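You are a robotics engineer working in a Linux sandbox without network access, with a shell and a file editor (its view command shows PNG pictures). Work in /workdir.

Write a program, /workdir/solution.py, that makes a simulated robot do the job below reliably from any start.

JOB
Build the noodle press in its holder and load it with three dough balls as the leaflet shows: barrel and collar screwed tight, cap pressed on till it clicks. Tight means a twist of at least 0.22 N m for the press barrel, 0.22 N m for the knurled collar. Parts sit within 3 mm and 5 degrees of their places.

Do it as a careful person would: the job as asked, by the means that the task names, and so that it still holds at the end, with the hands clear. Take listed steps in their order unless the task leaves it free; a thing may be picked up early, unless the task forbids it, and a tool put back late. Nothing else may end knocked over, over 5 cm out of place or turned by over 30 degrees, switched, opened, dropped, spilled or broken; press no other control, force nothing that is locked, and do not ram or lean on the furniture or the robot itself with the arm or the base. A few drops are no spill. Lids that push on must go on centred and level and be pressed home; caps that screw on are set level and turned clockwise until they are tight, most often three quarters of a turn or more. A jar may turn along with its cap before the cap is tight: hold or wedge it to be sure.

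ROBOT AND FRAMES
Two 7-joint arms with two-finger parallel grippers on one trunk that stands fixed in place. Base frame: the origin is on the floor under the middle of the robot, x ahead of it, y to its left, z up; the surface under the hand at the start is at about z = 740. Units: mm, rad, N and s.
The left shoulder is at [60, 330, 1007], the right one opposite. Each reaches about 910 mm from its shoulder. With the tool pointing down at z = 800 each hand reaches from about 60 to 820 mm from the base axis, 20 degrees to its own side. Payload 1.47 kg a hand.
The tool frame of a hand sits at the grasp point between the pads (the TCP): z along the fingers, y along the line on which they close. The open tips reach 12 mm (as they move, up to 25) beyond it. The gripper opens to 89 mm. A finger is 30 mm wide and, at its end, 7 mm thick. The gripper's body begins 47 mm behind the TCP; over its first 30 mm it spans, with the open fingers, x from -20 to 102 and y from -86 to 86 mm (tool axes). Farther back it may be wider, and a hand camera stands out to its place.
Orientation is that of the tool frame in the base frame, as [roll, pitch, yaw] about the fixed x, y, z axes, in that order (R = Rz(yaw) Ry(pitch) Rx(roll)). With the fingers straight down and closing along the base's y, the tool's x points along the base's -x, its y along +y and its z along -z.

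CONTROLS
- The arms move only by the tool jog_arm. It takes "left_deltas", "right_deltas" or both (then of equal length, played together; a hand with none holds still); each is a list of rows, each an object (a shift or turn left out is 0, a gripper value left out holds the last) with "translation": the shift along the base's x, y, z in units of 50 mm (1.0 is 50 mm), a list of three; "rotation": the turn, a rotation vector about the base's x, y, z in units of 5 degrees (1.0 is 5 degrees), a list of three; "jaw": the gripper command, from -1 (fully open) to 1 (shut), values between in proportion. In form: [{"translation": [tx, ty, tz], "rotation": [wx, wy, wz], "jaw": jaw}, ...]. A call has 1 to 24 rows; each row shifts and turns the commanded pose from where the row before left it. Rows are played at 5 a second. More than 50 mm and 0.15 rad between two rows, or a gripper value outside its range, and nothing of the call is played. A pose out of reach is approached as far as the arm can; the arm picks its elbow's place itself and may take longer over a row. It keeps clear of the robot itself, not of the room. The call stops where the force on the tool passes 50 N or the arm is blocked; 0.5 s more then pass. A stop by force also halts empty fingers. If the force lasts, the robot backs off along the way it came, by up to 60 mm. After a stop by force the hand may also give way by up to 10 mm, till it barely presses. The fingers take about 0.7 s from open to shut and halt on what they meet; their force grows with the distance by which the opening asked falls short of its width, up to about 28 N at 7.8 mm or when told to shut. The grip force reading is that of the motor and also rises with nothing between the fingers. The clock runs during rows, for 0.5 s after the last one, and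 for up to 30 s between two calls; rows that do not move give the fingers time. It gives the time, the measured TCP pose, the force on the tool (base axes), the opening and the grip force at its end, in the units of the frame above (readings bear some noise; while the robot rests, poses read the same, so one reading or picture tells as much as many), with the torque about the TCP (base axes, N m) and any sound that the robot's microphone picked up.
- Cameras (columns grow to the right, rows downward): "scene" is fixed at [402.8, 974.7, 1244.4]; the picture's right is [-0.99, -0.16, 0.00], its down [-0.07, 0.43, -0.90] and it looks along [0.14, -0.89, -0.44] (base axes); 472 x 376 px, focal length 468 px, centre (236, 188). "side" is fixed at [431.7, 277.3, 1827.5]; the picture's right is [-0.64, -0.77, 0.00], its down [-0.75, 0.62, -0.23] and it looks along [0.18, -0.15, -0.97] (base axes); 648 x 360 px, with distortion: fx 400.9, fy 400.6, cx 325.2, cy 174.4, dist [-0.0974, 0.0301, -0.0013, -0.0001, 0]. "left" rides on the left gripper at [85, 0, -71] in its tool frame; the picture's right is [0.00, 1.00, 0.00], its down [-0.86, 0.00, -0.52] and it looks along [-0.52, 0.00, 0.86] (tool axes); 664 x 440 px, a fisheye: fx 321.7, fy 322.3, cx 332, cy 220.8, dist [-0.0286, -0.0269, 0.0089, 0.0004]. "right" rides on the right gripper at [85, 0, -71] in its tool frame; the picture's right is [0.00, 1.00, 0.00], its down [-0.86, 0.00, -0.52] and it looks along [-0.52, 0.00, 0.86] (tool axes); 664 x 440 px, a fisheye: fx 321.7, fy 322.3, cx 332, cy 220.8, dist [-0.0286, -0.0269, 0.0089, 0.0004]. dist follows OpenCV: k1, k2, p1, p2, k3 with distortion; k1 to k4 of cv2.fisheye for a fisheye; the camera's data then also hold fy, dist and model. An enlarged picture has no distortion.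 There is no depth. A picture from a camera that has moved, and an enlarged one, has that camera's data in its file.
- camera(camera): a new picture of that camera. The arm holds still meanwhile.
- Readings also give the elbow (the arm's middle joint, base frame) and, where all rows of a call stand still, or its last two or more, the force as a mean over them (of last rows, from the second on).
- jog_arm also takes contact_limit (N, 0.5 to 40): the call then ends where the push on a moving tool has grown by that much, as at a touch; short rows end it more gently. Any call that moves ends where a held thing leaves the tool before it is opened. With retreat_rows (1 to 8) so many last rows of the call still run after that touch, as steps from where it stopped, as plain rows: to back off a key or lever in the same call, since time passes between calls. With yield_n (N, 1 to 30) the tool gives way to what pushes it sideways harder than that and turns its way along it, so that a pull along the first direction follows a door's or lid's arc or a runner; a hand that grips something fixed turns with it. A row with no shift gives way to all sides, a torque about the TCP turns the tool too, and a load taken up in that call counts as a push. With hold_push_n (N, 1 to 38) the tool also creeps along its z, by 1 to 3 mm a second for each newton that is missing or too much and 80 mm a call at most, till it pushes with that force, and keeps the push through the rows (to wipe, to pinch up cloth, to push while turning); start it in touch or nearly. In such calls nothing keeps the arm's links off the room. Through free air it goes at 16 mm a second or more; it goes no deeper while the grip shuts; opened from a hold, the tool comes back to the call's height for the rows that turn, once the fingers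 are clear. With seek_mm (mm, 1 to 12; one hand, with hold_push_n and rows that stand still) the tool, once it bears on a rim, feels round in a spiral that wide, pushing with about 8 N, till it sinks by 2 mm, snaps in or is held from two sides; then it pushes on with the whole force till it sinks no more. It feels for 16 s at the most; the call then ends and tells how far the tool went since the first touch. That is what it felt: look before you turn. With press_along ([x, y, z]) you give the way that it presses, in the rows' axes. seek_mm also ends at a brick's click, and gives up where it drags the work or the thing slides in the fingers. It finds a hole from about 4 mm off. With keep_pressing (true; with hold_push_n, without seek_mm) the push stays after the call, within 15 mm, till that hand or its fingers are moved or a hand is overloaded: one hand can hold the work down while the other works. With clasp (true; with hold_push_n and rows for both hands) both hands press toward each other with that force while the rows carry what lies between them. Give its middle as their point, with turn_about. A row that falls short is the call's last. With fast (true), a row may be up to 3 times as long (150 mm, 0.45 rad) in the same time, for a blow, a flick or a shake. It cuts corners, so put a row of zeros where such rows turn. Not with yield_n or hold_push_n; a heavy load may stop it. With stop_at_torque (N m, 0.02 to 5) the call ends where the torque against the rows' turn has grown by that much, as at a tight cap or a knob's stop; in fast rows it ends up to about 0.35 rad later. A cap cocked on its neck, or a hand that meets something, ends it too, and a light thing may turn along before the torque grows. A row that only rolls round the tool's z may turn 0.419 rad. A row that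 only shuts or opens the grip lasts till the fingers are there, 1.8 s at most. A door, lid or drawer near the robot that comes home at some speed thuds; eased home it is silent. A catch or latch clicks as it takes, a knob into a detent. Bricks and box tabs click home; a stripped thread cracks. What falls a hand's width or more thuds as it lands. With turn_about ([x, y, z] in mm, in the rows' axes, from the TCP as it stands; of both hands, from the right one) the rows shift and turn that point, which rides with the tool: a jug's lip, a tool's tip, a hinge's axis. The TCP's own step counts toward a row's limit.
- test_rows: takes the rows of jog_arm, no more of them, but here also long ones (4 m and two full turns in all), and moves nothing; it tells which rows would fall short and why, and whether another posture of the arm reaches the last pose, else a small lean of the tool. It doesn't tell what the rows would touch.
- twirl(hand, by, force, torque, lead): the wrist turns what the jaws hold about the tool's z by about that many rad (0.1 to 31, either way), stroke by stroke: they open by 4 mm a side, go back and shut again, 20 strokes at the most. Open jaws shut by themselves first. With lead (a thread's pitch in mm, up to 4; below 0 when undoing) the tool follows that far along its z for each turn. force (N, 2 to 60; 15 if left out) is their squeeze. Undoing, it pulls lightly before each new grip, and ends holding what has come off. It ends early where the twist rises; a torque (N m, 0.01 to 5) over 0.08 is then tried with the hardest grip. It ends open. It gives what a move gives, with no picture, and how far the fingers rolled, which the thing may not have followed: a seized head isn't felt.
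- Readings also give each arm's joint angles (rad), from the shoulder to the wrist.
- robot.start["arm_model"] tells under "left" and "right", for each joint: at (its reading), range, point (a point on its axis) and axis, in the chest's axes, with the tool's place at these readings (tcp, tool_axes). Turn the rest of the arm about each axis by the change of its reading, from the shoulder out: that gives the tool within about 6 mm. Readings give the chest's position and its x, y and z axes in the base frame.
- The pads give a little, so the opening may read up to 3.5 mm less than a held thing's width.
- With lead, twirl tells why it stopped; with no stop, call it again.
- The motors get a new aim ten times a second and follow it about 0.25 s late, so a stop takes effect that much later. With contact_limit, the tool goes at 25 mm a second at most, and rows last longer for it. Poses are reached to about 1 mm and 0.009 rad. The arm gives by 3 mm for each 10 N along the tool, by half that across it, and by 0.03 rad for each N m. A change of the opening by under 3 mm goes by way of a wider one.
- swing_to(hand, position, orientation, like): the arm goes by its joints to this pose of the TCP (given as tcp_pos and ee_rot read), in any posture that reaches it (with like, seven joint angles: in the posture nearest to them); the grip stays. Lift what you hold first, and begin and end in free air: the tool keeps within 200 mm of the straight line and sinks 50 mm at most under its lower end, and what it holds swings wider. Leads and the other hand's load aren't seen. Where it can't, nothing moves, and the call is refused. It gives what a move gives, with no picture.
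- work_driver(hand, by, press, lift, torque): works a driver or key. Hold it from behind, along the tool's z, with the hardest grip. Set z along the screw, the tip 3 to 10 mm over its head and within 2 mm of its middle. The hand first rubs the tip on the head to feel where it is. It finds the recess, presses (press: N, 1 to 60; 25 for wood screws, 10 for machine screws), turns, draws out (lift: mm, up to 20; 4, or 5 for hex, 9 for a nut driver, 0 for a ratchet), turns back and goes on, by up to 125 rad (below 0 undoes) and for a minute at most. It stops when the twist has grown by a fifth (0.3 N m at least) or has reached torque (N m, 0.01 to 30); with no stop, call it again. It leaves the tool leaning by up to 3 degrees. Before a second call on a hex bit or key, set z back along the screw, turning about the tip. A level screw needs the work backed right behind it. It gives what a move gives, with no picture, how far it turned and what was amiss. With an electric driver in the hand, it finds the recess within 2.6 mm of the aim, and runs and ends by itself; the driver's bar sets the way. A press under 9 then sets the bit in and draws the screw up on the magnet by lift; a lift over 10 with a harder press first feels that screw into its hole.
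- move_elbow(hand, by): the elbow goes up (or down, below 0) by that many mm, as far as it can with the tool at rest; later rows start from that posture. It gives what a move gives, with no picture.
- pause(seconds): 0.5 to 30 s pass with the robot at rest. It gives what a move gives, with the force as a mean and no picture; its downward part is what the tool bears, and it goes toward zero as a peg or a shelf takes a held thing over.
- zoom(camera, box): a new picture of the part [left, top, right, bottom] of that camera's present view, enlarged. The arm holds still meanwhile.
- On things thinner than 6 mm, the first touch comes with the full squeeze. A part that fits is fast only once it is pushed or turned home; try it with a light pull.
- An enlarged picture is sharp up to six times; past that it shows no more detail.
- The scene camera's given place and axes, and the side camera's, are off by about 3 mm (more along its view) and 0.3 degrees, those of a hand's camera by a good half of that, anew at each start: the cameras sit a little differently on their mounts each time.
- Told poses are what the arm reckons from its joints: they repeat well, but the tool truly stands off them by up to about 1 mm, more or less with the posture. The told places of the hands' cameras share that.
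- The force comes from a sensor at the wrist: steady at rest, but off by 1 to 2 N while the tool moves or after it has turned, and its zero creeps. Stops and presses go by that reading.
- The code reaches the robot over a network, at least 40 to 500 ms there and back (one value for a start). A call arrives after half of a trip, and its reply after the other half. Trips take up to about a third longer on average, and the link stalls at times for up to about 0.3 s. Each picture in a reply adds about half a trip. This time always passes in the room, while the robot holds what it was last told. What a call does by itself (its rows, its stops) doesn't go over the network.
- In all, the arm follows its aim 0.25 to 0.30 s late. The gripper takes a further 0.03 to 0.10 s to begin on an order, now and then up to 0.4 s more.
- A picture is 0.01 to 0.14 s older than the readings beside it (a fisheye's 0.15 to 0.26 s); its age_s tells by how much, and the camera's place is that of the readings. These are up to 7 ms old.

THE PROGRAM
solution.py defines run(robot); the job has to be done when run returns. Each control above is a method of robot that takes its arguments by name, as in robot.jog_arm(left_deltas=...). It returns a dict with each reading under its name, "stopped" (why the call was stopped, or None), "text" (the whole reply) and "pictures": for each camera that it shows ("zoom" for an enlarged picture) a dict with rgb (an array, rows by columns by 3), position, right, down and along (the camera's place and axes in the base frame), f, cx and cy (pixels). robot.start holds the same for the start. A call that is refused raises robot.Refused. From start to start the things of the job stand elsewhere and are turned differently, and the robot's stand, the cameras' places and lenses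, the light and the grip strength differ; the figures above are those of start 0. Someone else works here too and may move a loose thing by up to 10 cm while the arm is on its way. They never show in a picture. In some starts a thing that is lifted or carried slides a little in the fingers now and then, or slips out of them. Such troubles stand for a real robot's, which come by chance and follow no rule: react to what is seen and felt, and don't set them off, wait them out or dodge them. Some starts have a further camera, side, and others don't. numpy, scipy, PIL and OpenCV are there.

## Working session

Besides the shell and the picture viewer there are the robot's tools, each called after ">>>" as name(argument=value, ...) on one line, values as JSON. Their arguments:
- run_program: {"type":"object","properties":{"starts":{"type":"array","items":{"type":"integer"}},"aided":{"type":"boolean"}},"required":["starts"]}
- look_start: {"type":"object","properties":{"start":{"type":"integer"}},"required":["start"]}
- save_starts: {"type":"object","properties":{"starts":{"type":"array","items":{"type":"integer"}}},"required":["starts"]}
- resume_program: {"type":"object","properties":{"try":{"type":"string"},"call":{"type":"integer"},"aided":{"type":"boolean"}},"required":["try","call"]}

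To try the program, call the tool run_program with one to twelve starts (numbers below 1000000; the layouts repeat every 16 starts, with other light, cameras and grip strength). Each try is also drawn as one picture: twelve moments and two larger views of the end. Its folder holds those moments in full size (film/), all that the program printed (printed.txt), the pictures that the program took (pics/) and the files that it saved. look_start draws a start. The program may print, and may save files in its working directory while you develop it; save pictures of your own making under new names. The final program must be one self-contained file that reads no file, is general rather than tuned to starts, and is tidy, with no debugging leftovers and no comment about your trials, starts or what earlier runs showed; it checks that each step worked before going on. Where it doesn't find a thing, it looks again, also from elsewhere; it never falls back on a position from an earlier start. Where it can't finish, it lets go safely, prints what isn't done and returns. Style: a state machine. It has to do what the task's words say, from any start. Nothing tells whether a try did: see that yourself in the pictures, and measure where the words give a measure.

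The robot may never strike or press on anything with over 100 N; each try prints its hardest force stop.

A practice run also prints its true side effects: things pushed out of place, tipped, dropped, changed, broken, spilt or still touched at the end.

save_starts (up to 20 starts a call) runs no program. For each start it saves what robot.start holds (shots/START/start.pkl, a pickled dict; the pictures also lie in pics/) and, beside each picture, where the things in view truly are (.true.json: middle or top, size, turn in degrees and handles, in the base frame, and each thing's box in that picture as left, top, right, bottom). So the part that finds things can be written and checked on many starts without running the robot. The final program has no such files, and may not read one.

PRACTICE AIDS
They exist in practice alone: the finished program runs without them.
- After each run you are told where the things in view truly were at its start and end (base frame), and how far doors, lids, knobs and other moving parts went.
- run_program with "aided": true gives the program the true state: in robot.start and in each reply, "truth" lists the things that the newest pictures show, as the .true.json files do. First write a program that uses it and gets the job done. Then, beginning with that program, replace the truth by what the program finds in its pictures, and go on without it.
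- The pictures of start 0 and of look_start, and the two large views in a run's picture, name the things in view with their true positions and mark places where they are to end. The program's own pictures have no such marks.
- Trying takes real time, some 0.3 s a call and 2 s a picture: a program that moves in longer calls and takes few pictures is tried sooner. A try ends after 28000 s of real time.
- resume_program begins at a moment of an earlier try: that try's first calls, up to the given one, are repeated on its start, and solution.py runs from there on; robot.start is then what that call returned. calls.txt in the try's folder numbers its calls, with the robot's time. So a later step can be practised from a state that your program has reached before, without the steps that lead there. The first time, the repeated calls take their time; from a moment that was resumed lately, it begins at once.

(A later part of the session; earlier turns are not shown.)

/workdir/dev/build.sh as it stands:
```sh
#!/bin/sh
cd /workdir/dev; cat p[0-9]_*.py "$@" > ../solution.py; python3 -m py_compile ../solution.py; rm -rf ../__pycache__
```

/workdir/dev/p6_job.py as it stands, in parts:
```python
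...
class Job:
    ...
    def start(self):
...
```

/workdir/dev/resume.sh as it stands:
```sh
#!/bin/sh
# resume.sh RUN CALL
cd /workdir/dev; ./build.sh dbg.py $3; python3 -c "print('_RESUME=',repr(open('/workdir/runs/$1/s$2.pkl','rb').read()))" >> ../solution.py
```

```bash
cd /workdir && cat > dev/show.sh <<'E'
#!/bin/sh
sed -n "/${2:-choose}/,\$p" /workdir/runs/$1/out.txt | grep -v '\] \(choose\|release\|check\|pick\|carry\)' | sed 's/^ *//;s/jog_arm //;s/contact_limit/cl/;s/true tilt/tt/;s/fit_//' | cut -c1-${3:-170}
E
chmod +x dev/show.sh; dev/show.sh 017_start1
```

```text
[2 t=0 cpu=1] approach seal
#0 loose SEAL [550.7 291.5 742.5] tilt 0.0 yaw 0.0 e 0.71 c 1.00 err [-0.3  0.5  0.5] tt 0 yaw 99.0
plan left cost 0.8 grasp 0.0 lean 0 twist 95 open 73 
#1 refine SEAL [579.8  72.4 813.6] tilt 1.0 yaw 15.2 e 0.84 c 1.00 err [-0.2 -0.6  1.6] tt 1 yaw 114.0
#2 freely SEAL [579.8  72.2 813.8] tilt 1.1 yaw 15.2 e 0.85 c 1.00 err [-0.2 -0.8  1.8] tt 1 yaw 114.0
#3 level RING [594.5  19.8 771.5] tilt 0.0 yaw 90.2 e 0.71 c 0.88 err [ 0.5 -0.2  0.5] tt 0 yaw -90.0
load [ 0.8  0.2 22.1] w 56.4 twist 132
[12 t=199 cpu=3] insert seal
18 {'cl': 4} [594.9, 20.3, 796.5] F [-0.2, 0.0, -0.1] w 56.4 touch
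#4 freely SEAL [595.3  18.4 780.7] tilt 3.1 yaw 90.3 e 0.80 c 0.89 err [ 1.3 -0.6  4.7] tt 0 yaw 115.0
[22 t=215 cpu=3] approach barrel
#5 loose BARREL [409.5  52.3 803.5] tilt 0.0 yaw 0.0 e 0.90 c 0.67 err [0.5 0.3 0.5] tt 0 yaw -15.0
plan right cost 0.2 grasp 0.0 lean 0 twist 153 open 72 
#6 refine BARREL [581.3 -35.0 873.2] tilt 0.1 yaw 0.0 e 0.91 c 0.76 err [ 0.3 -1.0  0.2] tt 0 yaw -15.0
#7 freely BARREL [581.3 -35.0 873.2] tilt 0.1 yaw 0.0 e 0.90 c 0.76 err [ 0.3 -1.0  0.2] tt 0 yaw -15.0
#8 level RING [594.5  19.2 771.5] tilt 0.0 yaw 90.4 e 0.78 c 0.91 err [ 0.5 -0.8  0.5] tt 0 yaw -90.0
load [-1.4  0.1 89.6] w 56.1 twist 135
[37 t=244 cpu=6] insert barrel
43 {'cl': 4} [594.8, 19.5, 877.4] F [-0.2, 0.1, -2.0] w 56.1 touch
[43 t=255 cpu=6] screw barrel
44 {'hold_push_n': 8} [594.9, 19.6, 877.4] F [-2.5, -2.3, 5.3] w 56.1
45 twirl {'by': 6.3, 'force': 25, 'torque': 0.35, 'lead': 3} [595.0, 19.4, 875.3] F [0.1, 0.1, 0.3] w 70.4 fingers rolled: 6.301 strokes: 3
46 twirl {'by': 6.3, 'force': 25, 'torque': 0.35, 'lead': 3} [594.3, 19.1, 873.1] F [-0.4, 0.1, -0.1] w 70.7 fingers rolled: 6.301 strokes: 3
47 twirl {'by': 6.3, 'force': 25, 'torque': 0.35, 'lead': 3} [592.8, 18.9, 871.8] F [-0.2, 0.3, 0.1] w 70.7 fingers rolled: 6.301 strokes: 3
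48 twirl {'by': 6.3, 'force': 25, 'torque': 0.35, 'lead': 3} [593.8, 18.1, 872.9] F [0.0, -0.2, 0.1] w 70.7 fingers rolled: 0.279 strokes: 2 stopped: the twist at the wri
#9 freely BARREL [594.6  19.2 841.7] tilt 0.2 yaw 90.3 e 0.93 c 0.86 err [-0.4 -0.8 -0.3] tt 0 yaw -23.0
[52 t=348 cpu=7] approach dough ball 1
#10 loose BALL [ 573.9 -108.9  753.8] tilt 0.0 yaw -0.0 e 0.97 c 0.94 err [-0.1 -0.9 -0.2] tt 0 yaw -49.0
plan right cost 3.2 grasp 0.0 lean 0 twist 158 open 44 [ 450.0 -240.0  769.8]
[64 t=371 cpu=9] set_aside dough ball 1
67 {'cl': 3} [450.0, -239.9, 769.6] F [-0.4, -0.2, 0.2] w 27.5 touch
#11 loose BALL [ 449.8 -240.0  753.9] tilt 0.0 yaw 0.4 e 0.95 c 0.92 err [-0.2 -1.0 -0.1] tt 1 yaw -49.0
[71 t=383 cpu=14] approach yoke
#12 loose YOKE [731.5 170.0 752.0] tilt 0.5 yaw 85.2 e 0.65 c 0.66 err [0.5 2.0 3.0] tt 0 yaw -95.0
plan left cost 6.0 grasp 1.5 lean 0 twist 271 open 47 [650.4 308.0 766.1]
[84 t=414 cpu=16] set_aside yoke
87 {'cl': 4} [650.3, 307.6, 777.8] F [-0.9, 0.2, 1.0] w 31.6 touch
#13 loose YOKE [649.5 400.0 758.3] tilt 2.5 yaw -90.1 e 0.75 c 0.95 err [-1.5 -1.0  2.3] tt 2 yaw 90.0
[91 t=430 cpu=21] approach yoke
#14 loose YOKE [649.8 400.9 757.8] tilt 2.4 yaw -90.1 e 0.77 c 0.97 err [-1.2 -0.1  1.8] tt 2 yaw 90.0
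plan left cost 0.2 grasp 0.0 lean 0 twist 82 open 88 
#15 refine YOKE [523.5  17.9 935.7] tilt 0.8 yaw -89.7 e 0.79 c 0.88 err [-0.5 -0.1  1.7] tt 1 yaw 90.0
#16 freely YOKE [523.5  17.8 935.7] tilt 1.2 yaw -89.8 e 0.80 c 0.88 err [-0.5 -0.2  1.7] tt 1 yaw 90.0
#17 level BARREL [595.7  20.9 842.5] tilt 0.0 yaw 90.3 e 0.80 c 0.87 err [0.7 0.9 0.5] tt 0 yaw -23.0
load [ 1.0  0.7 19.4] w 72.1 twist 125
[105 t=456 cpu=23] insert yoke
112 {'cl': 4} [595.8, 21.5, 891.7] F [-0.4, -1.0, -0.7] w 72.1 touch
#18 freely YOKE [595.2  20.5 881.5] tilt 0.3 yaw 90.1 e 0.81 c 0.93 err [-0.8 -0.5  1.5] tt 0 yaw 90.0
[116 t=476 cpu=24] approach collar
#19 loose COLLAR [434.8 179.3 747.0] tilt 0.0 yaw 0.2 e 0.01 c 0.00 err [ 19.8 329.3  -0.0] tt 0 yaw 91.0
plan left cost 0.6 grasp 0.0 lean 0 twist 143 open 74 
[119 t=481 cpu=24] search collar
#20 loose COLLAR [ 414.5 -149.3  747.0] tilt 0.0 yaw 0.0 e 0.75 c 1.00 err [-0.5  0.7 -0.0] tt 0 yaw 91.0
[123 t=486 cpu=26] approach collar
#21 loose COLLAR [ 414.5 -150.1  747.0] tilt 0.0 yaw 0.0 e 0.94 c 1.00 err [-0.5 -0.1 -0.0] tt 0 yaw 91.0
plan left cost 0.6 grasp 0.0 lean 0 twist 144 open 74 
#22 refine COLLAR [580.1  73.8 932.7] tilt 0.6 yaw 15.3 e 0.93 c 1.00 err [-0.9 -0.2  0.7] tt 0 yaw 107.0
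#23 freely COLLAR [580.1  73.8 932.6] tilt 0.6 yaw 15.3 e 0.94 c 1.00 err [-0.9 -0.2  0.6] tt 0 yaw 107.0
#24 level BARREL [594.8  20.3 842.5] tilt 0.0 yaw 90.3 e 0.85 c 0.94 err [-0.2  0.3  0.5] tt 0 yaw -23.0
load [-0.1  0.7 23.2] w 58.1 twist 131
[135 t=508 cpu=28] insert collar
141 {'cl': 4} [595.5, 20.6, 921.3] F [0.0, -0.1, -0.1] w 58.1 touch
[141 t=519 cpu=28] screw collar
142 {'hold_push_n': 8} [595.5, 20.5, 921.2] F [-2.4, 2.0, 7.5] w 58.1
143 twirl {'by': 6.3, 'force': 25, 'torque': 0.35, 'lead': 3} [595.2, 20.9, 918.7] F [-0.1, -0.4, 0.1] w 72.4 fingers rolled: 6.301 strokes: 4
144 twirl {'by': 6.3, 'force': 25, 'torque': 0.35, 'lead': 3} [594.8, 21.7, 915.7] F [-0.4, -0.2, -0.2] w 72.4 fingers rolled: 6.301 strokes: 4
145 twirl {'by': 6.3, 'force': 25, 'torque': 0.35, 'lead': 3} [594.4, 21.0, 912.7] F [-0.3, 0.0, -0.1] w 72.4 fingers rolled: 6.301 strokes: 4
146 twirl {'by': 6.3, 'force': 25, 'torque': 0.35, 'lead': 3} [594.9, 21.5, 913.3] F [0.0, -0.4, -0.2] w 72.4 fingers rolled: 0.297 strokes: 2 stopped: the twist at the w
#25 freely COLLAR [595.7  20.2 896.8] tilt 0.4 yaw 90.3 e 0.82 c 1.00 err [0.7 0.2 0.8] tt 0 yaw 96.0
[150 t=622 cpu=29] approach dough ball 1
#26 loose BALL [ 449.3 -240.9  753.8] tilt 0.0 yaw 0.4 e 0.93 c 0.93 err [-0.7 -1.9 -0.2] tt 1 yaw -49.0
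plan right cost 0.5 grasp 0.0 lean 0 twist 192 open 44 
#27 refine BALL [566.9 -26.6 939.6] tilt 0.1 yaw 60.4 e 0.95 c 0.67 err [-0.1 -1.6 -0.4] tt 1 yaw 11.0
#28 freely BALL [566.9 -26.6 939.6] tilt 24.1 yaw 60.3 e 0.96 c 0.75 err [-0.1 -1.6 -0.4] tt 1 yaw 11.0
#29 level BARREL [595.8  19.3 842.5] tilt 0.0 yaw 90.3 e 0.86 c 0.74 err [ 0.8 -0.7  0.5] tt 0 yaw -23.0
load [ 0.5  0.6 29.8] w 27.5 twist 150
[165 t=650 cpu=31] insert dough ball 1
171 {} [594.8, 19.4, 931.0] F [-0.2, 0.1, 0.4] w 42.5 heard: thud
#30 freely BALL [595.8  19.3 809.9] tilt 0.0 yaw 90.3 e 0.00 c 0.00 err [-0.2 -0.7 -0.1] tt 1 yaw 11.0
[174 t=663 cpu=33] approach dough ball 2
#31 loose BALL [506.9   2.5 753.8] tilt 0.0 yaw -0.0 e 0.89 c 1.00 err [-1.1  0.5 -0.2] tt 0 yaw 19.0
plan left cost 4.2 grasp 1.6 lean 30 twist 169 open 44 
#32 refine BALL [561.8  53.0 939.8] tilt 0.1 yaw 0.1 e 0.96 c 0.91 err [-1.2  1.0 -0.2] tt 1 yaw 18.0
#33 freely BALL [561.8  53.0 939.8] tilt 18.0 yaw 1.5 e 0.96 c 0.91 err [-1.2  1.0 -0.2] tt 1 yaw 18.0
#34 level BARREL [594.9  20.2 842.5] tilt 0.0 yaw 90.3 e 0.76 c 0.68 err [-0.1  0.2  0.5] tt 0 yaw -23.0
load [-12.6   1.3  31.9] w 27.9 twist 159
[188 t=693 cpu=38] insert dough ball 2
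#35 freely BALL [589.4  20.8 829.7] tilt 0.0 yaw 90.3 e 0.81 c 0.30 err [-1.6  0.8 -6.3] tt 69 yaw 35.0
[195 t=704 cpu=39] approach dough ball 3
#36 loose BALL [ 599.6 -236.0  753.8] tilt 0.0 yaw 0.0 e 0.92 c 0.95 err [-0.4  0.0 -0.2] tt 0 yaw 168.0
plan right cost 0.5 grasp 0.0 lean 0 twist 190 open 44 
#37 refine BALL [569.3 -27.0 941.1] tilt 0.1 yaw 60.6 e 0.86 c 0.67 err [ 0.3 -1.0  0.1] tt 1 yaw -132.0
#38 freely BALL [569.5 -26.6 941.5] tilt 20.9 yaw 60.6 e 0.98 c 0.70 err [ 0.5 -0.6  0.5] tt 1 yaw -132.0
#39 level BARREL [595.7  19.1 842.5] tilt 0.0 yaw 90.3 e 0.76 c 0.74 err [ 0.7 -0.9  0.5] tt 0 yaw -23.0
load [ 6.0  0.2 29.8] w 27.5 twist 150
[208 t=730 cpu=41] insert dough ball 3
209 {'cl': 6.0} [590.2, 11.5, 949.8] F [0.1, -0.2, 0.5] w 27.5 right hand out of reach, approached as far as the arm can: row 10 (row 10: the arm is stretched; short by 5
210 {'cl': 6.0} [589.7, 12.2, 948.9] F [0.2, 0.3, -0.6] w 27.5 right hand out of reach, approached as far as the arm can: row 1 (row 1: the arm is stretched; short by 4.0
211 {'cl': 6.0} [589.6, 12.1, 948.8] F [-0.2, -0.6, 0.2] w 27.5 right hand out of reach, approached as far as the arm can: row 1 (row 1: the arm is stretched; short by 4.
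212 {'cl': 6.0} [589.5, 12.2, 948.8] F [0.2, 0.4, -0.1] w 27.5 right hand out of reach, approached as far as the arm can: row 1 (row 1: the arm is stretched; short by 4.0
213 {'cl': 6.0} [588.6, 13.0, 948.6] F [-0.1, -0.2, -0.6] w 27.5 right hand out of reach, approached as far as the arm can: row 1 (row 1: the arm is stretched; short by 4
214 {'cl': 4} [587.6, 13.5, 944.7] F [0.1, 0.7, -0.5] w 27.5 right hand out of reach, approached as far as the arm can: row 5 (row 5: the arm is stretched; short by 3.0 m
215 {'hold_push_n': 6, 'seek_mm': 3} [591.3, 12.7, 933.8] F [-1.8, -2.3, 6.6] w 27.5 right hand out of reach, approached as far as the arm can: row 3 (row 3: the arm is s
216 {'cl': 4} [591.4, 12.6, 933.9] F [-1.5, 0.1, 3.6] w 27.5 touch
218 {'cl': 6.0} [589.9, 13.4, 936.6] F [-0.4, -0.1, -0.3] w 42.5 right hand out of reach, approached as far as the arm can: row 2 (row 2: the arm is stretched; short by 5
219 {} [589.6, 13.8, 939.0] F [-0.3, -0.1, -0.3] w 42.5 right hand out of reach, approached as far as the arm can: row 1 (row 1: the arm is stretched; short by 18.0 mm an
TROUBLE the right arm fell short of its aim
[219 t=762 cpu=41] recover dough ball 3
[219 t=762 cpu=41] give_up dough ball 3
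```

```bash
cd /workdir/dev && tail -14 ../runs/017_start1/calls.txt | tr '\n' ';'; cat > x1.py <<'E'
def run(robot):
    r=robot.start; print(r['right_joint angles'],r['right_elbow'],r['right_tcp_pos'])
    print([l for l in r['text'].split('\n') if 'reach' in l])
    print(robot.test_rows(right_deltas=[{'translation':[.2,.3,0]}])['text'][:600])
    r=robot.move_elbow(hand='right',by=200); print(r['right_joint angles'],r['right_elbow'],r['right_tcp_pos'],r['t'])
    print(robot.test_rows(right_deltas=[{'translation':[.2,.3,0]}])['text'][:600])
E
./build.sh x1.py; python3 -c "
import pickle;s=pickle.load(open('/workdir/shots/1/start.pkl','rb'));print(s['arm_model']['right'])"
```

```text
325 729.8 s jog_arm;326 729.9 s zoom;327 730.7 s zoom;328 733.6 s jog_arm;329 734.7 s jog_arm;330 735.6 s jog_arm;331 736.5 s jog_arm;332 737.3 s jog_arm;333 739.8 s jog_arm;334 757.8 s jog_arm;335 758.9 s jog_arm;336 760.1 s jog_arm;337 761.2 s jog_arm;338 762.0 s jog_arm;{'at': [0.63076, -0.12479, -0.1227, 2.00451, -0.01676, 1.26048, -2.62672], 'range': [[-3.05433, 3.05433], [-2.02458, 2.05949], [-3.05433, 3.05433], [-0.05236, 3.15905], [-3.05433, 3.05433], [-1.65806, 3.10669], [-3.05433, 3.05433]], 'point': [[60.0, -330.0, 0.0], [60.0, -330.0, 0.0], [30.5, -351.5, 290.7], [76.1, -326.2, 297.2], [381.3, -155.4, 266.6], [381.3, -155.4, 266.6], [447.6, -118.0, 169.6]], 'axis': [[0.0, 0.0, 1.0], [-0.5897, 0.8076, 0.0], [-0.1006, -0.0734, 0.9922], [-0.4872, 0.8732, 0.0152], [0.8294, 0.4681, -0.3049], [-0.4917, 0.8708, -0.0006], [0.0007, -0.0003, -1.0]], 'slides': [False, False, False, False, False, False, False], 'tcp': [447.7, -118.1, 19.8], 'tool_axes': [[-1.0, 0.0008, -0.0007], [0.0008, 1.0, -0.0003], [0.0007, -0.0003, -1.0]]}
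```

```bash
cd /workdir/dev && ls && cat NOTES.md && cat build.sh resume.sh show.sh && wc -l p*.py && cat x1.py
```

```text
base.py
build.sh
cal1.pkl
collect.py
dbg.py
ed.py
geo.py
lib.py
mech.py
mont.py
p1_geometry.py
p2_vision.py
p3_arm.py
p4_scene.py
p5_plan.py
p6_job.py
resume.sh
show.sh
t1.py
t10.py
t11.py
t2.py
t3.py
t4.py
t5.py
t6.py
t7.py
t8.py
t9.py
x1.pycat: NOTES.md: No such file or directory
```

```bash
cd /workdir/dev && cat p1_geometry.py p3_arm.py
```

```text
"""Builds the noodle press in its holder and loads it, as the leaflet shows.

Every part is known by its shape. The hand cameras find it on the table, in the fingers and on the
press by fitting that shape to their pictures. A state machine takes the parts through the steps.
Lengths are in mm and angles in degrees unless a name says otherwise.
"""
import itertools
import math
from collections import Counter
from dataclasses import dataclass
from functools import cached_property, lru_cache

import cv2
import numpy as np
from scipy.spatial.transform import Rotation

TABLE = 740.0
X, Y, Z = np.eye(3)


# ---------------------------------------------------------------------------------------- geometry

def norm(v):
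    return np.linalg.norm(v, axis=-1)


def unit(v):
    return v / (norm(v)[..., None] + 1e-12)


def turn(vector):
    """The rotation matrix of a rotation vector."""
    return Rotation.from_rotvec(vector, degrees=True).as_matrix()


def turn_of(matrix):
    return Rotation.from_matrix(matrix).as_rotvec(degrees=True)


def angle_between(a, b):
    return math.degrees(math.atan2(norm(np.cross(a, b)), np.dot(a, b)))


def swing(a, b):
    """The rotation vector of the smallest turn that takes direction a to direction b."""
    return unit(np.cross(a, b)) * angle_between(a, b)


def heading(v):
    return math.degrees(math.atan2(v[1], v[0]))


def wrap(angle, period=360.0):
    return (angle + period / 2) % period - period / 2


def spread(half, step):
    """Evenly spaced values from -half to half, zero among them."""
    return step * np.arange(-int(half / step), int(half / step) + 1)


def lattice(xs, ys, zs=(0.0,)):
    return np.stack(np.meshgrid(xs, ys, zs, indexing='ij'), -1).reshape(-1, 3).astype(float)


class Pose:
    """A position p and an orientation R."""

    def __init__(self, p=(0.0, 0.0, 0.0), R=np.eye(3)):
        self.p, self.R = np.array(p, float), np.array(R, float)

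    def __mul__(self, other):
        return Pose(self.p + self.R @ other.p, self.R @ other.R)

    def inverse(self):
        return Pose(-self.R.T @ self.p, self.R.T)

    def outward(self, points):
        return np.asarray(points) @ self.R.T + self.p

    def inward(self, points):
        return (points - self.p) @ self.R

    def shifted(self, by):
        return Pose(self.p + by, self.R)

    def turned(self, vector, about):
        rotation = turn(vector)
        return Pose(about + rotation @ (self.p - about), rotation @ self.R)

    @property
    def axis(self):
        return self.R[:, 2]

    @property
    def tilt(self):
        return angle_between(self.axis, Z)

    @property
    def yaw(self):
        return heading(self.R[:, 0])


# ------------------------------------------------------------------------------------------ shapes
# An outline is a radius, or the (x, half width) corners of one quarter of a symmetric figure.

def hexagon(across_flats):
    return (0, across_flats / math.sqrt(3)), (across_flats / 2, across_flats / math.sqrt(12))


def rectangle(length, width):
    return (0, width / 2), (length / 2, width / 2)


def handles(width):
    """A cross piece: that wide in the middle, easing into a handle on either side."""
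    t = np.linspace(0, 1, 9)
    return (0, width / 2), *zip(10 + 69 * t, width / 2 + (15.4 - width / 2) * t * t * (3 - 2 * t)), (155, 15.4)


def shrunk(outline, by):
    if np.isscalar(outline):
        return outline - by
    return tuple((min(x, outline[-1][0] - by), w - by) for x, w in outline)


def corner_distance(a, b):
    return np.hypot(np.maximum(a, 0), np.maximum(b, 0)) + np.minimum(np.maximum(a, b), 0)


def outline_distance(outline, x, y):
    if np.isscalar(outline):
        return np.hypot(x, y) - outline
    xs, widths = zip(*outline)
    return corner_distance(np.abs(x) - xs[-1], np.abs(y) - np.interp(np.abs(x), xs, widths))


def trace(outline, centre, step, least=12):
    """Points along a level outline, and its tangents there."""
    if np.isscalar(outline):
        angles = np.linspace(0, 2 * np.pi, max(least, int(2 * np.pi * outline / step)), endpoint=False)
        out = np.stack([np.cos(angles), np.sin(angles), 0 * angles], -1)
        return centre + outline * out, np.cross(Z, out)
    half = np.array([(-x, w, 0) for x, w in outline[:0:-1]] + [(x, w, 0) for x, w in outline], float)
    corners = np.concatenate([half, -half, half[:1]])
    sides = np.diff(corners, axis=0)
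    ends = np.cumsum(norm(sides))
    along = np.arange(step / 2, ends[-1], step)
    side = np.searchsorted(ends, along)
    tangents = unit(sides)[side]
    return centre + corners[side + 1] - tangents * (ends[side] - along)[:, None], tangents


class Slab:
    """An upright prism of one colour, perhaps with a hole through it and with rounded edges."""

    def __init__(self, colour, low, high, outline, hole=None, rounding=0.0, at=(0.0, 0.0)):
        self.colour, self.low, self.high, self.outline = colour, low, high, outline
        self.hole, self.rounding, self.at = hole, rounding, np.array([*at, 0.0])
        self.core = shrunk(outline, rounding)

    def distance(self, points):
        x, y, z = np.moveaxis(points - self.at, -1, 0)
        above = np.maximum(z - self.high, self.low - z) + self.rounding
        distance = corner_distance(outline_distance(self.core, x, y), above) - self.rounding
        return corner_distance(distance, -outline_distance(self.hole, x, y)) if self.hole else distance

    def skin(self, step):
        """Points all over the outside."""
        heights = np.linspace(self.low, self.high, math.ceil((self.high - self.low) / step) + 1)
        points = [trace(self.outline, self.at + z * Z, step)[0] for z in heights]
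        if self.hole:
            points += [trace(shrunk(self.hole, -2), self.at + z * Z, step)[0] for z in heights[[0, -1]]]
        reach = np.abs(points[0] - self.at).max(0)
        faces = self.at + lattice(spread(reach[0], step), spread(reach[1], step), heights[[0, -1]])
        points.append(faces[self.distance(faces * (1, 1, 0) + heights.mean() * Z) < 0])
        points = np.concatenate(points)
        slope = np.stack([self.distance(points + 0.1 * a) - self.distance(points - 0.1 * a) for a in (X, Y, Z)], -1)
        return points - unit(slope) * self.distance(points)[:, None]

    def contours(self, step):
        """Lines as (points, tangents, radius): the eye sees an edge that far to either side of them."""
        low, high = self.low + self.rounding, self.high - self.rounding
        lines = [(*trace(self.core, self.at + z * Z, step, 28), self.rounding) for z in (low, high)]
        if np.isscalar(self.outline) and high - low > 6:
            axis = self.at + np.arange(low + 1.5, high - 1, step)[:, None] * Z
            lines.append((axis, np.tile(Z, (len(axis), 1)), self.outline))
        return lines


class Shape:
    """A solid made of slabs. Marks are further level edges on it, each (outline, z) or (outline, z, x, y)."""

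    def __init__(self, slabs, marks=(), period=0):
        self.slabs, self.marks = slabs, marks
        self.period = period                # the turn after which it looks the same; 0 if it is round
        self.height = max(slab.high for slab in slabs)
        self.middle = self.height / 2 * Z
        self.hull = np.concatenate([slab.skin(12.0) for slab in slabs])
        self.radius = norm(self.hull - self.middle).max()
        self.bounds = self.hull.min(0) - 6, self.hull.max(0) + 6

    def distance(self, points, beyond=0.0):
        """Signed distances, exact for the points that are nearer than `beyond`."""
        result = np.maximum(self.bounds[0] - points, points - self.bounds[1]).max(-1)
        near = result <= beyond
        if near.any():
            result[near] = np.min([slab.distance(points[near]) for slab in self.slabs], axis=0)
        return result

    @cached_property
    def patches(self):
        """Points of the surface, and the colour of each."""
        skins = [slab.skin(np.clip(self.radius / 7, 3, 9)) for slab in self.slabs]
        return np.concatenate(skins), np.repeat([slab.colour for slab in self.slabs], [len(s) for s in skins])

    @cached_property
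    def contours(self):
        step = np.clip(self.radius / 14, 1.5, 4)
        lines = [line for slab in self.slabs for line in slab.contours(step)]
        lines += [(points, tangents, -radius) for points, tangents, radius in lines if radius]
        for outline, z, *at in self.marks:
            lines.append((*trace(outline, np.array([*(at or (0, 0)), z], float), step), 0.0))
        return (np.concatenate([line[0] for line in lines]), np.concatenate([line[1] for line in lines]),
                np.concatenate([np.full(len(line[0]), float(line[2])) for line in lines]))


@dataclass
class Body:
    shape: Shape
    pose: Pose

    def distance(self, points, beyond=0.0):
        return self.shape.distance(self.pose.inward(points), beyond)

    @property
    def middle(self):
        return self.pose.outward(self.shape.middle)

    @property
    def hull(self):
        return self.pose.outward(self.shape.hull)


HOLDER = Shape([Slab('brown', 0, 14, rectangle(150, 100), rounding=0.8),
                Slab('grey', 14, 25.2, hexagon(67.6), hexagon(59))],
               [(hexagon(61), 25.2), (hexagon(57), 22)] + [(3.8, 16.2, x, y) for x in (-60, 60) for y in (-35, 35)],
               180)
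RING = Shape([Slab('brass', 0, 20, hexagon(56), 16.4), Slab('brass', 20, 28, 24, 16.4), Slab('brass', 28, 35, 24, 20.5)],
             [(21, 35), (20, 34), (20, 28), (16.4, 28), (16.4, 0)], 60)
DIE = Shape([Slab('grey', 0, 14, 19.5, rounding=1.2)], [(19.5, 12.8), (18.5, 14), (2.5, 14)])
SEAL = Shape([Slab('red', 0, 5, 28.5, 24.6)], [(24.2, 1.3), (24.4, 4.6)])
BARREL = Shape([Slab('brass', 0, 16, 28, 24), Slab('maroon', 16, 92, 28, 19), Slab('brass', 92, 127, 23.6, 19.3)],
               [(20.2, 127), (18.3, 125)])
YOKE = Shape([Slab('maroon', 0, 18, handles(72.4), 24.2, 6)], [(24.2, 16.5), (24.2, 0)], 180)
COLLAR = Shape([Slab('brass', 0, 14, 29.1, 24.5)], [(25.2, 14), (24.2, 13), (24.2, 1)])
BALL = Shape([Slab('white', 0, 27.7, 13.85, rounding=13.84)])
PEG = Shape([Slab('white', 0, 75, 18), Slab('pale', 75, 105, 6, rounding=1.5)], [(4.5, 105)])
BAR = Shape([Slab('pale', 0, 16, handles(52.6), 6.6, 6)], [(6.6, 15)], 180)
CAP = Shape([Slab('green', 0, 21, 13, rounding=2)])
LEAFLET = Shape([Slab('white', -6, 0, rectangle(420, 282), at=(0, 141))], period=360)


# -------------------------------------------------------------------------------------------- arms
# A stance is a tool pose as (x, y, z, lean about x, lean about y, yaw). Its yaw counts whole turns too,
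# so that the straight way between two stances keeps the wrist within its range.

OPEN = 88.8
DOWN = np.diag([-1.0, 1.0, -1.0])
WRIST_BEHIND, WRIST_ASIDE, ARM_SHORTEST, ARM_LONGEST = 247.0, 76.0, 220.0, 641.0


class Trouble(Exception):
    """A step did not go as planned."""


def tip(opening):
    """How far the finger tips reach beyond the TCP."""
    return math.sqrt(55 ** 2 - (opening / 2 - 8.9) ** 2) - 30


@lru_cache(maxsize=None)
def hand_boxes(opening):
    """The hand as boxes in the tool frame, each (lowest corner, highest corner). Its camera sees the first eight."""
    inner, end = opening / 2, tip(opening)
    links = min(86, inner + 52)
    boxes = [((-15, inner, end - 14), (15, inner + 8, end)), ((-15, inner, end - 44), (15, inner + 13, end - 14)),
             ((-15, inner, -47), (15, inner + 30, end - 44))]
    boxes += [((x0, -y1, z0), (x1, -y0, z1)) for (x0, y0, z0), (x1, y1, z1) in boxes]
    boxes += [((-18, -links, -90), (18, links, -47)), ((-26, -52, -77), (26, 52, -47)),
              ((-38, -54, -150), (38, 54, -58)), ((-58, -28, -122), (-33, 28, -80)),
              ((70, -15, -104), (111, 15, -63)), ((30, -15, -128), (85, 15, -85))]
    return np.array(boxes, float)


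@lru_cache(maxsize=None)
def hand_corners(opening):
    return np.array([lattice(*box.T) for box in hand_boxes(opening)])


def pose_at(stance):
    return Pose(stance[:3], turn([*stance[3:5], 0]) @ turn(stance[5] * Z) @ DOWN)


def steps_along(stances, length, angle):
    """Stances along a path, without its first, no farther apart than that length and that angle."""
    steps = []
    for a, b in itertools.pairwise(stances):
        change = b - a
        count = math.ceil(max(norm(change[:3]) / length, (norm(change[3:5]) + abs(change[5])) / angle, 1))
        steps.extend(np.linspace(a, b, count + 1)[1:])
    return steps


class Arm:
    """One arm with its gripper and its camera."""

    def __init__(self, robot, name):
        self.robot, self.name, self.reading = robot, name, robot.start
        self.side = 1 if name == 'left' else -1
        self.shoulder = robot.start['chest position'] + np.array([60, 330 * self.side, 0])
        self.lens = View(robot.camera(camera=name)['pictures'][name])
        self.lens.pose = self.pose.inverse() * self.lens.pose
        self.lens_error = np.zeros(3)       # where the camera truly sits, from its told place, in the tool frame
        self.wood = None
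        self.heard = ''

    def call(self, control, **arguments):
        self.reading = getattr(self.robot, control)(**arguments)
        self.heard += ''.join(line for line in self.reading['text'].splitlines() if line.startswith('heard'))
        return self.reading

    def read(self, what):
        return np.array(self.reading[f'{self.name}_{what}'], float)

    @property
    def pose(self):
        return Pose(self.read('tcp_pos'), Rotation.from_euler('xyz', self.read('ee_rot')).as_matrix())

    @property
    def opening(self):
        return float(self.read('opening'))

    @property
    def stance(self):
        return self.stance_of(self.pose, 180 + math.degrees(self.read('joint angles')[6]))

    def bearing(self, pose):
        return heading(pose.p - WRIST_BEHIND * pose.axis - self.shoulder)

    def stance_of(self, pose, twist=170.0):
        """The stance of a pose, with the wrist as near to that twist as may be."""
        lean = swing(-Z, pose.axis)
        near = self.bearing(pose) + self.side * twist
        return np.array([*pose.p, *lean[:2], near + wrap(heading(turn(-lean) @ pose.R @ -X) - near)])

    def twist(self, stance):
        """How far the wrist is turned from having its camera face the shoulder."""
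        return self.side * (stance[5] - self.bearing(pose_at(stance)))

    def upright(self, point, twist=30.0):
        """The stance with the fingers straight down at a point."""
        return np.array([*point, 0, 0, heading(point - self.shoulder) + self.side * twist])

    def wrist(self, pose):
        """Where the forearm ends."""
        behind = pose.p - WRIST_BEHIND * pose.axis
        return behind + WRIST_ASIDE * unit(np.cross(np.cross(pose.axis, self.shoulder - behind), pose.axis))

    def reaches(self, pose):
        return ARM_SHORTEST < norm(self.wrist(pose) - self.shoulder) < ARM_LONGEST

    def rows(self, stances, length, angle):
        poses = [self.pose, *map(pose_at, steps_along([self.stance, *stances], length, angle))]
        return [{'translation': list((b.p - a.p) / 50), 'rotation': list(turn_of(b.R @ a.R.T) / 5)}
                for a, b in itertools.pairwise(poses)]

    def jog(self, rows, **options):
        """Plays rows; tells whether all of them were played."""
        return not any(self.call('jog_arm', **{f'{self.name}_deltas': rows[i:i + 24]}, **options)['stopped']
                       for i in range(0, len(rows), 24))

    def travel(self, stances):
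        """Goes through free air."""
        if not self.jog(self.rows(stances, 30, 8)):
            raise Trouble(f'the {self.name} arm stopped on its way: {self.reading["stopped"]}')
        missed = self.pose.inverse() * pose_at(stances[-1])
        if norm(missed.p) > 6 or norm(turn_of(missed.R)) > 3:
            raise Trouble(f'the {self.name} arm fell short of its aim')

    def creep(self, goal, limit=6.0, step=5.0):
        """Goes slowly to a pose nearby and halts at a touch; tells whether it got there."""
        return self.jog(self.rows([self.stance_of(goal, self.twist(self.stance))], step, 3), contact_limit=limit)

    def settle(self, goal):
        """Goes exactly to a pose nearby; tells whether the way was free."""
        for _ in range(4):
            missed = self.pose.inverse() * goal
            if norm(missed.p * (1, 1, 0.5)) < 0.4 and norm(turn_of(missed.R)) < 0.3:
                break
            if not self.creep(goal):
                return False
        return True

    def open_to(self, opening):
        self.jog([{'jaw': 1 - 2 * min(opening, OPEN) / OPEN}, {}])

    def view_of(self, picture):
        view = View(picture, self.wood)
        view.pose = view.pose.shifted(self.pose.R @ self.lens_error)
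        for corners in hand_corners(round(self.opening))[:8]:
            view.cover(self.pose.outward(corners))
        return view

    def look(self):
        return self.view_of(self.robot.camera(camera=self.name)['pictures'][self.name])

    def zoom(self, points, margin):
        """An enlarged view of the points with a margin round them."""
        local = self.pose.inward(points)
        uv = self.lens.project(local)
        margin *= self.lens.scale(local.mean(0))
        low = np.clip(uv.min(0) - margin, 0, self.lens.size - 40)
        high = np.clip(uv.max(0) + margin, low + 40, self.lens.size)
        return self.view_of(self.robot.zoom(camera=self.name, box=[int(v) for v in (*low, *high)])['pictures']['zoom'])
```

>>> resume_program(try="017_start1", call=331)

```text
start 1: the program ran to its end; ended at 738 s after 3 calls; force stops 0; side effects: np ball3 is still touched; picture: runs/018_start1/film.png
truly, at the start (base frame, mm): six-sided die ring middle [535.0, 164.0, 757.0], turned -76.0 degrees; seven-hole die middle [395.0, 282.0, 747.0], turned -122.0 degrees; rubber seal middle [551.0, 291.0, 742.0], turned 99.0 degrees; dark handle yoke middle [731.0, 168.0, 749.0], turned -95.0 degrees; stiff dough ball middle [508.0, 2.0, 754.0], turned 19.0 degrees; stiff dough ball middle [574.0, -108.0, 754.0], turned -49.0 degrees; stiff dough ball middle [600.0, -236.0, 754.0], turned 168.0 degrees; plunger peg middle [460.0, -71.0, 792.0], turned -15.0 degrees; pale plunger bar middle [715.0, -173.0, 748.0], turned -91.0 degrees; press barrel middle [409.0, 52.0, 803.0], turned -15.0 degrees; knurled collar middle [415.0, -150.0, 747.0], turned 91.0 degrees; plunger cap middle [590.0, -316.0, 750.0], turned 12.0 degrees
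truly, at the end (base frame, mm): six-sided die ring middle [595.0, 20.0, 771.0], turned -89.0 degrees; seven-hole die middle [595.0, 20.0, 789.0], turned -137.0 degrees; rubber seal middle [595.0, 19.0, 776.0], turned 116.0 degrees; dark handle yoke middle [596.0, 20.0, 880.0], turned 90.0 degrees; stiff dough ball middle [591.0, 20.0, 836.0], turned 35.0 degrees; stiff dough ball middle [599.0, 22.0, 810.0], turned 10.0 degrees; stiff dough ball middle [587.0, 10.0, 933.0], turned -132.0 degrees; plunger peg middle [460.0, -71.0, 792.0], turned -15.0 degrees; pale plunger bar middle [715.0, -173.0, 748.0], turned -91.0 degrees; press barrel middle [595.0, 20.0, 842.0], turned -23.0 degrees; knurled collar middle [595.0, 20.0, 896.0], turned 96.0 degrees; plunger cap middle [590.0, -316.0, 750.0], turned 12.0 degrees; press leaflet middle [899.0, 5.0, 873.0], turned -90.0 degrees
[0.492, 1.138, 0.75, 0.372, -0.766, 1.983, -0.337] [292.0, -164.9, 1095.0] [589.6, 11.9, 948.7]
['right hand out of reach, approached as far as the arm can: row 1 (row 1: the arm is stretched; short by 4.0 mm and 0.017 rad)']
right hand would fall short: row 1 (row 1: the arm is stretched; short by 18.0 mm and 0.0 rad; no clear posture reaches the last pose from here; it does with the tool turned by [0.07, -0.244, 0.052] rad about the base axes)
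[0.483, 1.129, 0.749, 0.393, -0.759, 1.974, -0.332] [291.9, -167.9, 1097.2] [589.6, 12.0, 948.8] 738.1
right hand would fall short: row 1 (row 1: the arm is stretched; short by 18.0 mm and 0.0 rad; no clear posture reaches the last pose from here; it does with the tool turned by [0.07, -0.244, 0.052] rad about the base axes)
```

```bash
cd /workdir/dev; cat build.sh resume.sh show.sh; wc -l p*.py; cat x1.py; cat dbg.py
```

```text
#!/bin/sh
cd /workdir/dev; cat p[0-9]_*.py "$@" > ../solution.py; python3 -m py_compile ../solution.py; rm -rf ../__pycache__
#!/bin/sh
# resume.sh RUN CALL
cd /workdir/dev; ./build.sh dbg.py $3; python3 -c "print('_RESUME=',repr(open('/workdir/runs/$1/s$2.pkl','rb').read()))" >> ../solution.py
#!/bin/sh
sed -n "/${2:-choose}/,\$p" /workdir/runs/$1/out.txt | grep -v '\] \(choose\|release\|check\|pick\|carry\)' | sed 's/^ *//;s/jog_arm //;s/contact_limit/cl/;s/true tilt/tt/;s/fit_//' | cut -c1-${3:-170}
  263 p1_geometry.py
  238 p2_vision.py
  164 p3_arm.py
  100 p4_scene.py
  339 p5_plan.py
  344 p6_job.py
 1448 total
def run(robot):
    r=robot.start; print(r['right_joint angles'],r['right_elbow'],r['right_tcp_pos'])
    print([l for l in r['text'].split('\n') if 'reach' in l])
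    print(robot.test_rows(right_deltas=[{'translation':[.2,.3,0]}])['text'][:600])
    r=robot.move_elbow(hand='right',by=200); print(r['right_joint angles'],r['right_elbow'],r['right_tcp_pos'],r['t'])
    print(robot.test_rows(right_deltas=[{'translation':[.2,.3,0]}])['text'][:600])


# ---- dev only
import pickle, time, traceback, os
np.set_printoptions(precision=1,suppress=True,linewidth=200,floatmode='fixed')
_out=open('out.txt','w'); _ims=[]; _J=[None]; _depth=[0]; _calls=[0]
def P(*a): print(*a,file=_out,flush=True)
_NAME={id(v):k for k,v in list(globals().items()) if isinstance(v,Shape)}
_TN={'RING':'six-sided die ring','DIE':'seven-hole die','SEAL':'rubber seal','YOKE':'dark handle yoke','BALL':'stiff dough ball','PEG':'plunger peg','BAR':'pale plunger bar','BARREL':'press barrel','COLLAR':'knurled collar','CAP':'plunger cap'}
_truth=[[]]
def _overlay(view,body,others,text,size=300):
    uv=view.project(body.pose.outward(visible_edges(view,body,others)[0])); im=np.ascontiguousarray(view.rgb)
    if len(uv)>3: c=(uv.min(0)+uv.max(0))/2; h=(uv.max(0)-uv.min(0)).max()/2*1.3+4
    else: c=view.size/2; h=view.size[0]/2
    k=size/(2*h); o=c-h
    im=cv2.warpAffine(im,np.array([[k,0,-k*o[0]],[0,k,-k*o[1]]]),(size,size))
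    for u in uv[::2]: cv2.circle(im,tuple(np.round((u-o)*k*16).astype(int).tolist()),10,(0,255,255),-1,cv2.LINE_AA,4)
    cv2.putText(im,text,(3,13),0,0.42,(0,0,0),3); cv2.putText(im,text,(3,13),0,0.42,(255,255,0),1)
    return im
def _flat(x):
    if isinstance(x,Pose): return ('Pose',x.p,x.R)
    if isinstance(x,Body): return ('Body',_NAME[id(x.shape)],x.pose.p,x.pose.R)
    return [_flat(y) for y in x] if isinstance(x,(list,tuple)) else x
def _wrap(name):
    f=globals()[name]
    def g(view,shape,*a,**k):
        _depth[0]+=1
        try: s=f(view,shape,*a,**k)
        finally: _depth[0]-=1
        if not _depth[0]:
            b=Body(shape,s.pose); n=_NAME[id(shape)]
            ts=[t for t in _truth[0] if t['name']==_TN.get(n)]; tt=''
            if ts:
                t=min(ts,key=lambda t:norm(t['centre']-b.middle)); tt=f"err {b.middle-t['centre']} true tilt {t['tilt']} yaw {t['yaw']}"
            P(f'     #{len(_ims)} {name} {n} {b.middle} tilt {s.pose.tilt:.1f} yaw {s.pose.yaw:.1f} e {s.edges:.2f} c {s.colour:.2f}',tt)
            pickle.dump((name,n,cv2.imencode('.jpg',view.rgb,[1,97,cv2.IMWRITE_JPEG_SAMPLING_FACTOR,cv2.IMWRITE_JPEG_SAMPLING_FACTOR_444])[1],cv2.imencode('.png',view.uncovered)[1],_flat([view.pose,view.focal,view.centre,view.fisheye,view.wood]),_flat(a),k,_flat(s.pose),ts),open('f%03d.pkl'%len(_ims),'wb'))
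            _ims.append(1); cv2.imwrite('f%03d.jpg'%(len(_ims)-1),_overlay(view,b,a[2] if len(a)>2 else (),f'{len(_ims)-1} {name} {n} {s.edges:.2f}')[...,::-1])
        return s
    globals()[name]=g
for _n in ('fit_loose','fit_level','fit_freely','refine'): _wrap(_n)
class _Robot:
    def __init__(s,r): s.r=r; s.start=r.start; s.Refused=r.Refused; s.t=0
    def __getattr__(s,n):
        def f(**k):
            _calls[0]+=1; r=getattr(s.r,n)(**k)
            if n in('camera','zoom'): _truth[0]=r.get('truth') or []
            if 't' in r and n not in('camera','zoom','test_rows'):
                s.t=r['t']; h=k.get('hand') or ('left' if 'left_deltas' in k else 'right')
                o={a:b for a,b in k.items() if 'deltas' not in a and a not in('hand','press_along')}
                ex=[l[:170] for l in r['text'].split('\n') if not l.startswith(('left_','right_','chest','t:')) and 'allow a turn' not in l]
                ex=['touch' if 'changed by as much' in l else l for l in ex]
                if ex or set(o)-{'contact_limit'}: P('    ',_calls[0],n,o,r[h+'_tcp_pos'],'F',r[h+'_contact_force'],'w',r[h+'_opening'],*ex)
            return r
        return f
def _state(name):
    f=getattr(Job,name)
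    def g(self):
        P(f'[{_calls[0]} t={self.robot.t:.0f} cpu={time.process_time():.0f}] {name} {self.part.name}')
        if name=='choose' or name=='recover':
            pickle.dump(dict(bodies={k:(_NAME[id(b.shape)],b.pose.p,b.pose.R) for k,b in self.bodies.items()},bare=np.packbits(self.bare>.5),built=self.built,part=PARTS.index(self.part),arm=self.arm.name,arms=[(a.wood,a.lens_error) for a in self.arms],state=name),open(f's{_calls[0]}.pkl','wb'))
        try: return f(self)
        except Trouble as e: P('  TROUBLE',e); raise
        finally:
            p=self.plan
            if name=='approach' and p and p.arm: P(f'     plan {p.arm.name} cost {p.cost:.1f} grasp {p.grasp.cost:.1f} lean {180-p.grasp.tool.tilt:.0f} twist {p.arm.twist(p.arm.stance_of(p.pick.tool)):.0f} open {p.pick.opening}',p.aside.tool.p if p.aside else '')
            if name=='calibrate': P('     lens',[a.lens_error for a in self.arms])
            if name=='carry' and self.load: P('     load',self.load.pose.p,'w',self.arm.opening,'twist %.0f'%self.arm.twist(self.arm.stance))
    setattr(Job,name,g)
_states=list(Job.__dict__); _states=[n for n in _states[_states.index('start'):] if not n.startswith('_')]
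for _n in _states: _state(_n)
def run(robot):
    r=_Robot(robot)
    if robot.start.get('t',1)>0: r.start=robot.pause(seconds=0.5)
    j=Job(r)
    if robot.start.get('t',1)>0:
        s=pickle.loads(_RESUME)
        j.bodies={k:Body(globals()[n],Pose(p,R)) for k,(n,p,R) in s['bodies'].items()}; j.bare=np.unpackbits(s['bare'])[:j.bare.size].reshape(j.bare.shape).astype(np.float32)
        j.built=s['built']; j.part=PARTS[s['part']]; j.arm=j.arms[s['arm']=='right']
        for a,(w,e) in zip(j.arms,s['arms']): a.wood,a.lens_error=w,e
        j.start=getattr(j,s['state'])
    try: j.run()
    except Exception: P(traceback.format_exc()); print(traceback.format_exc()[-600:])
```

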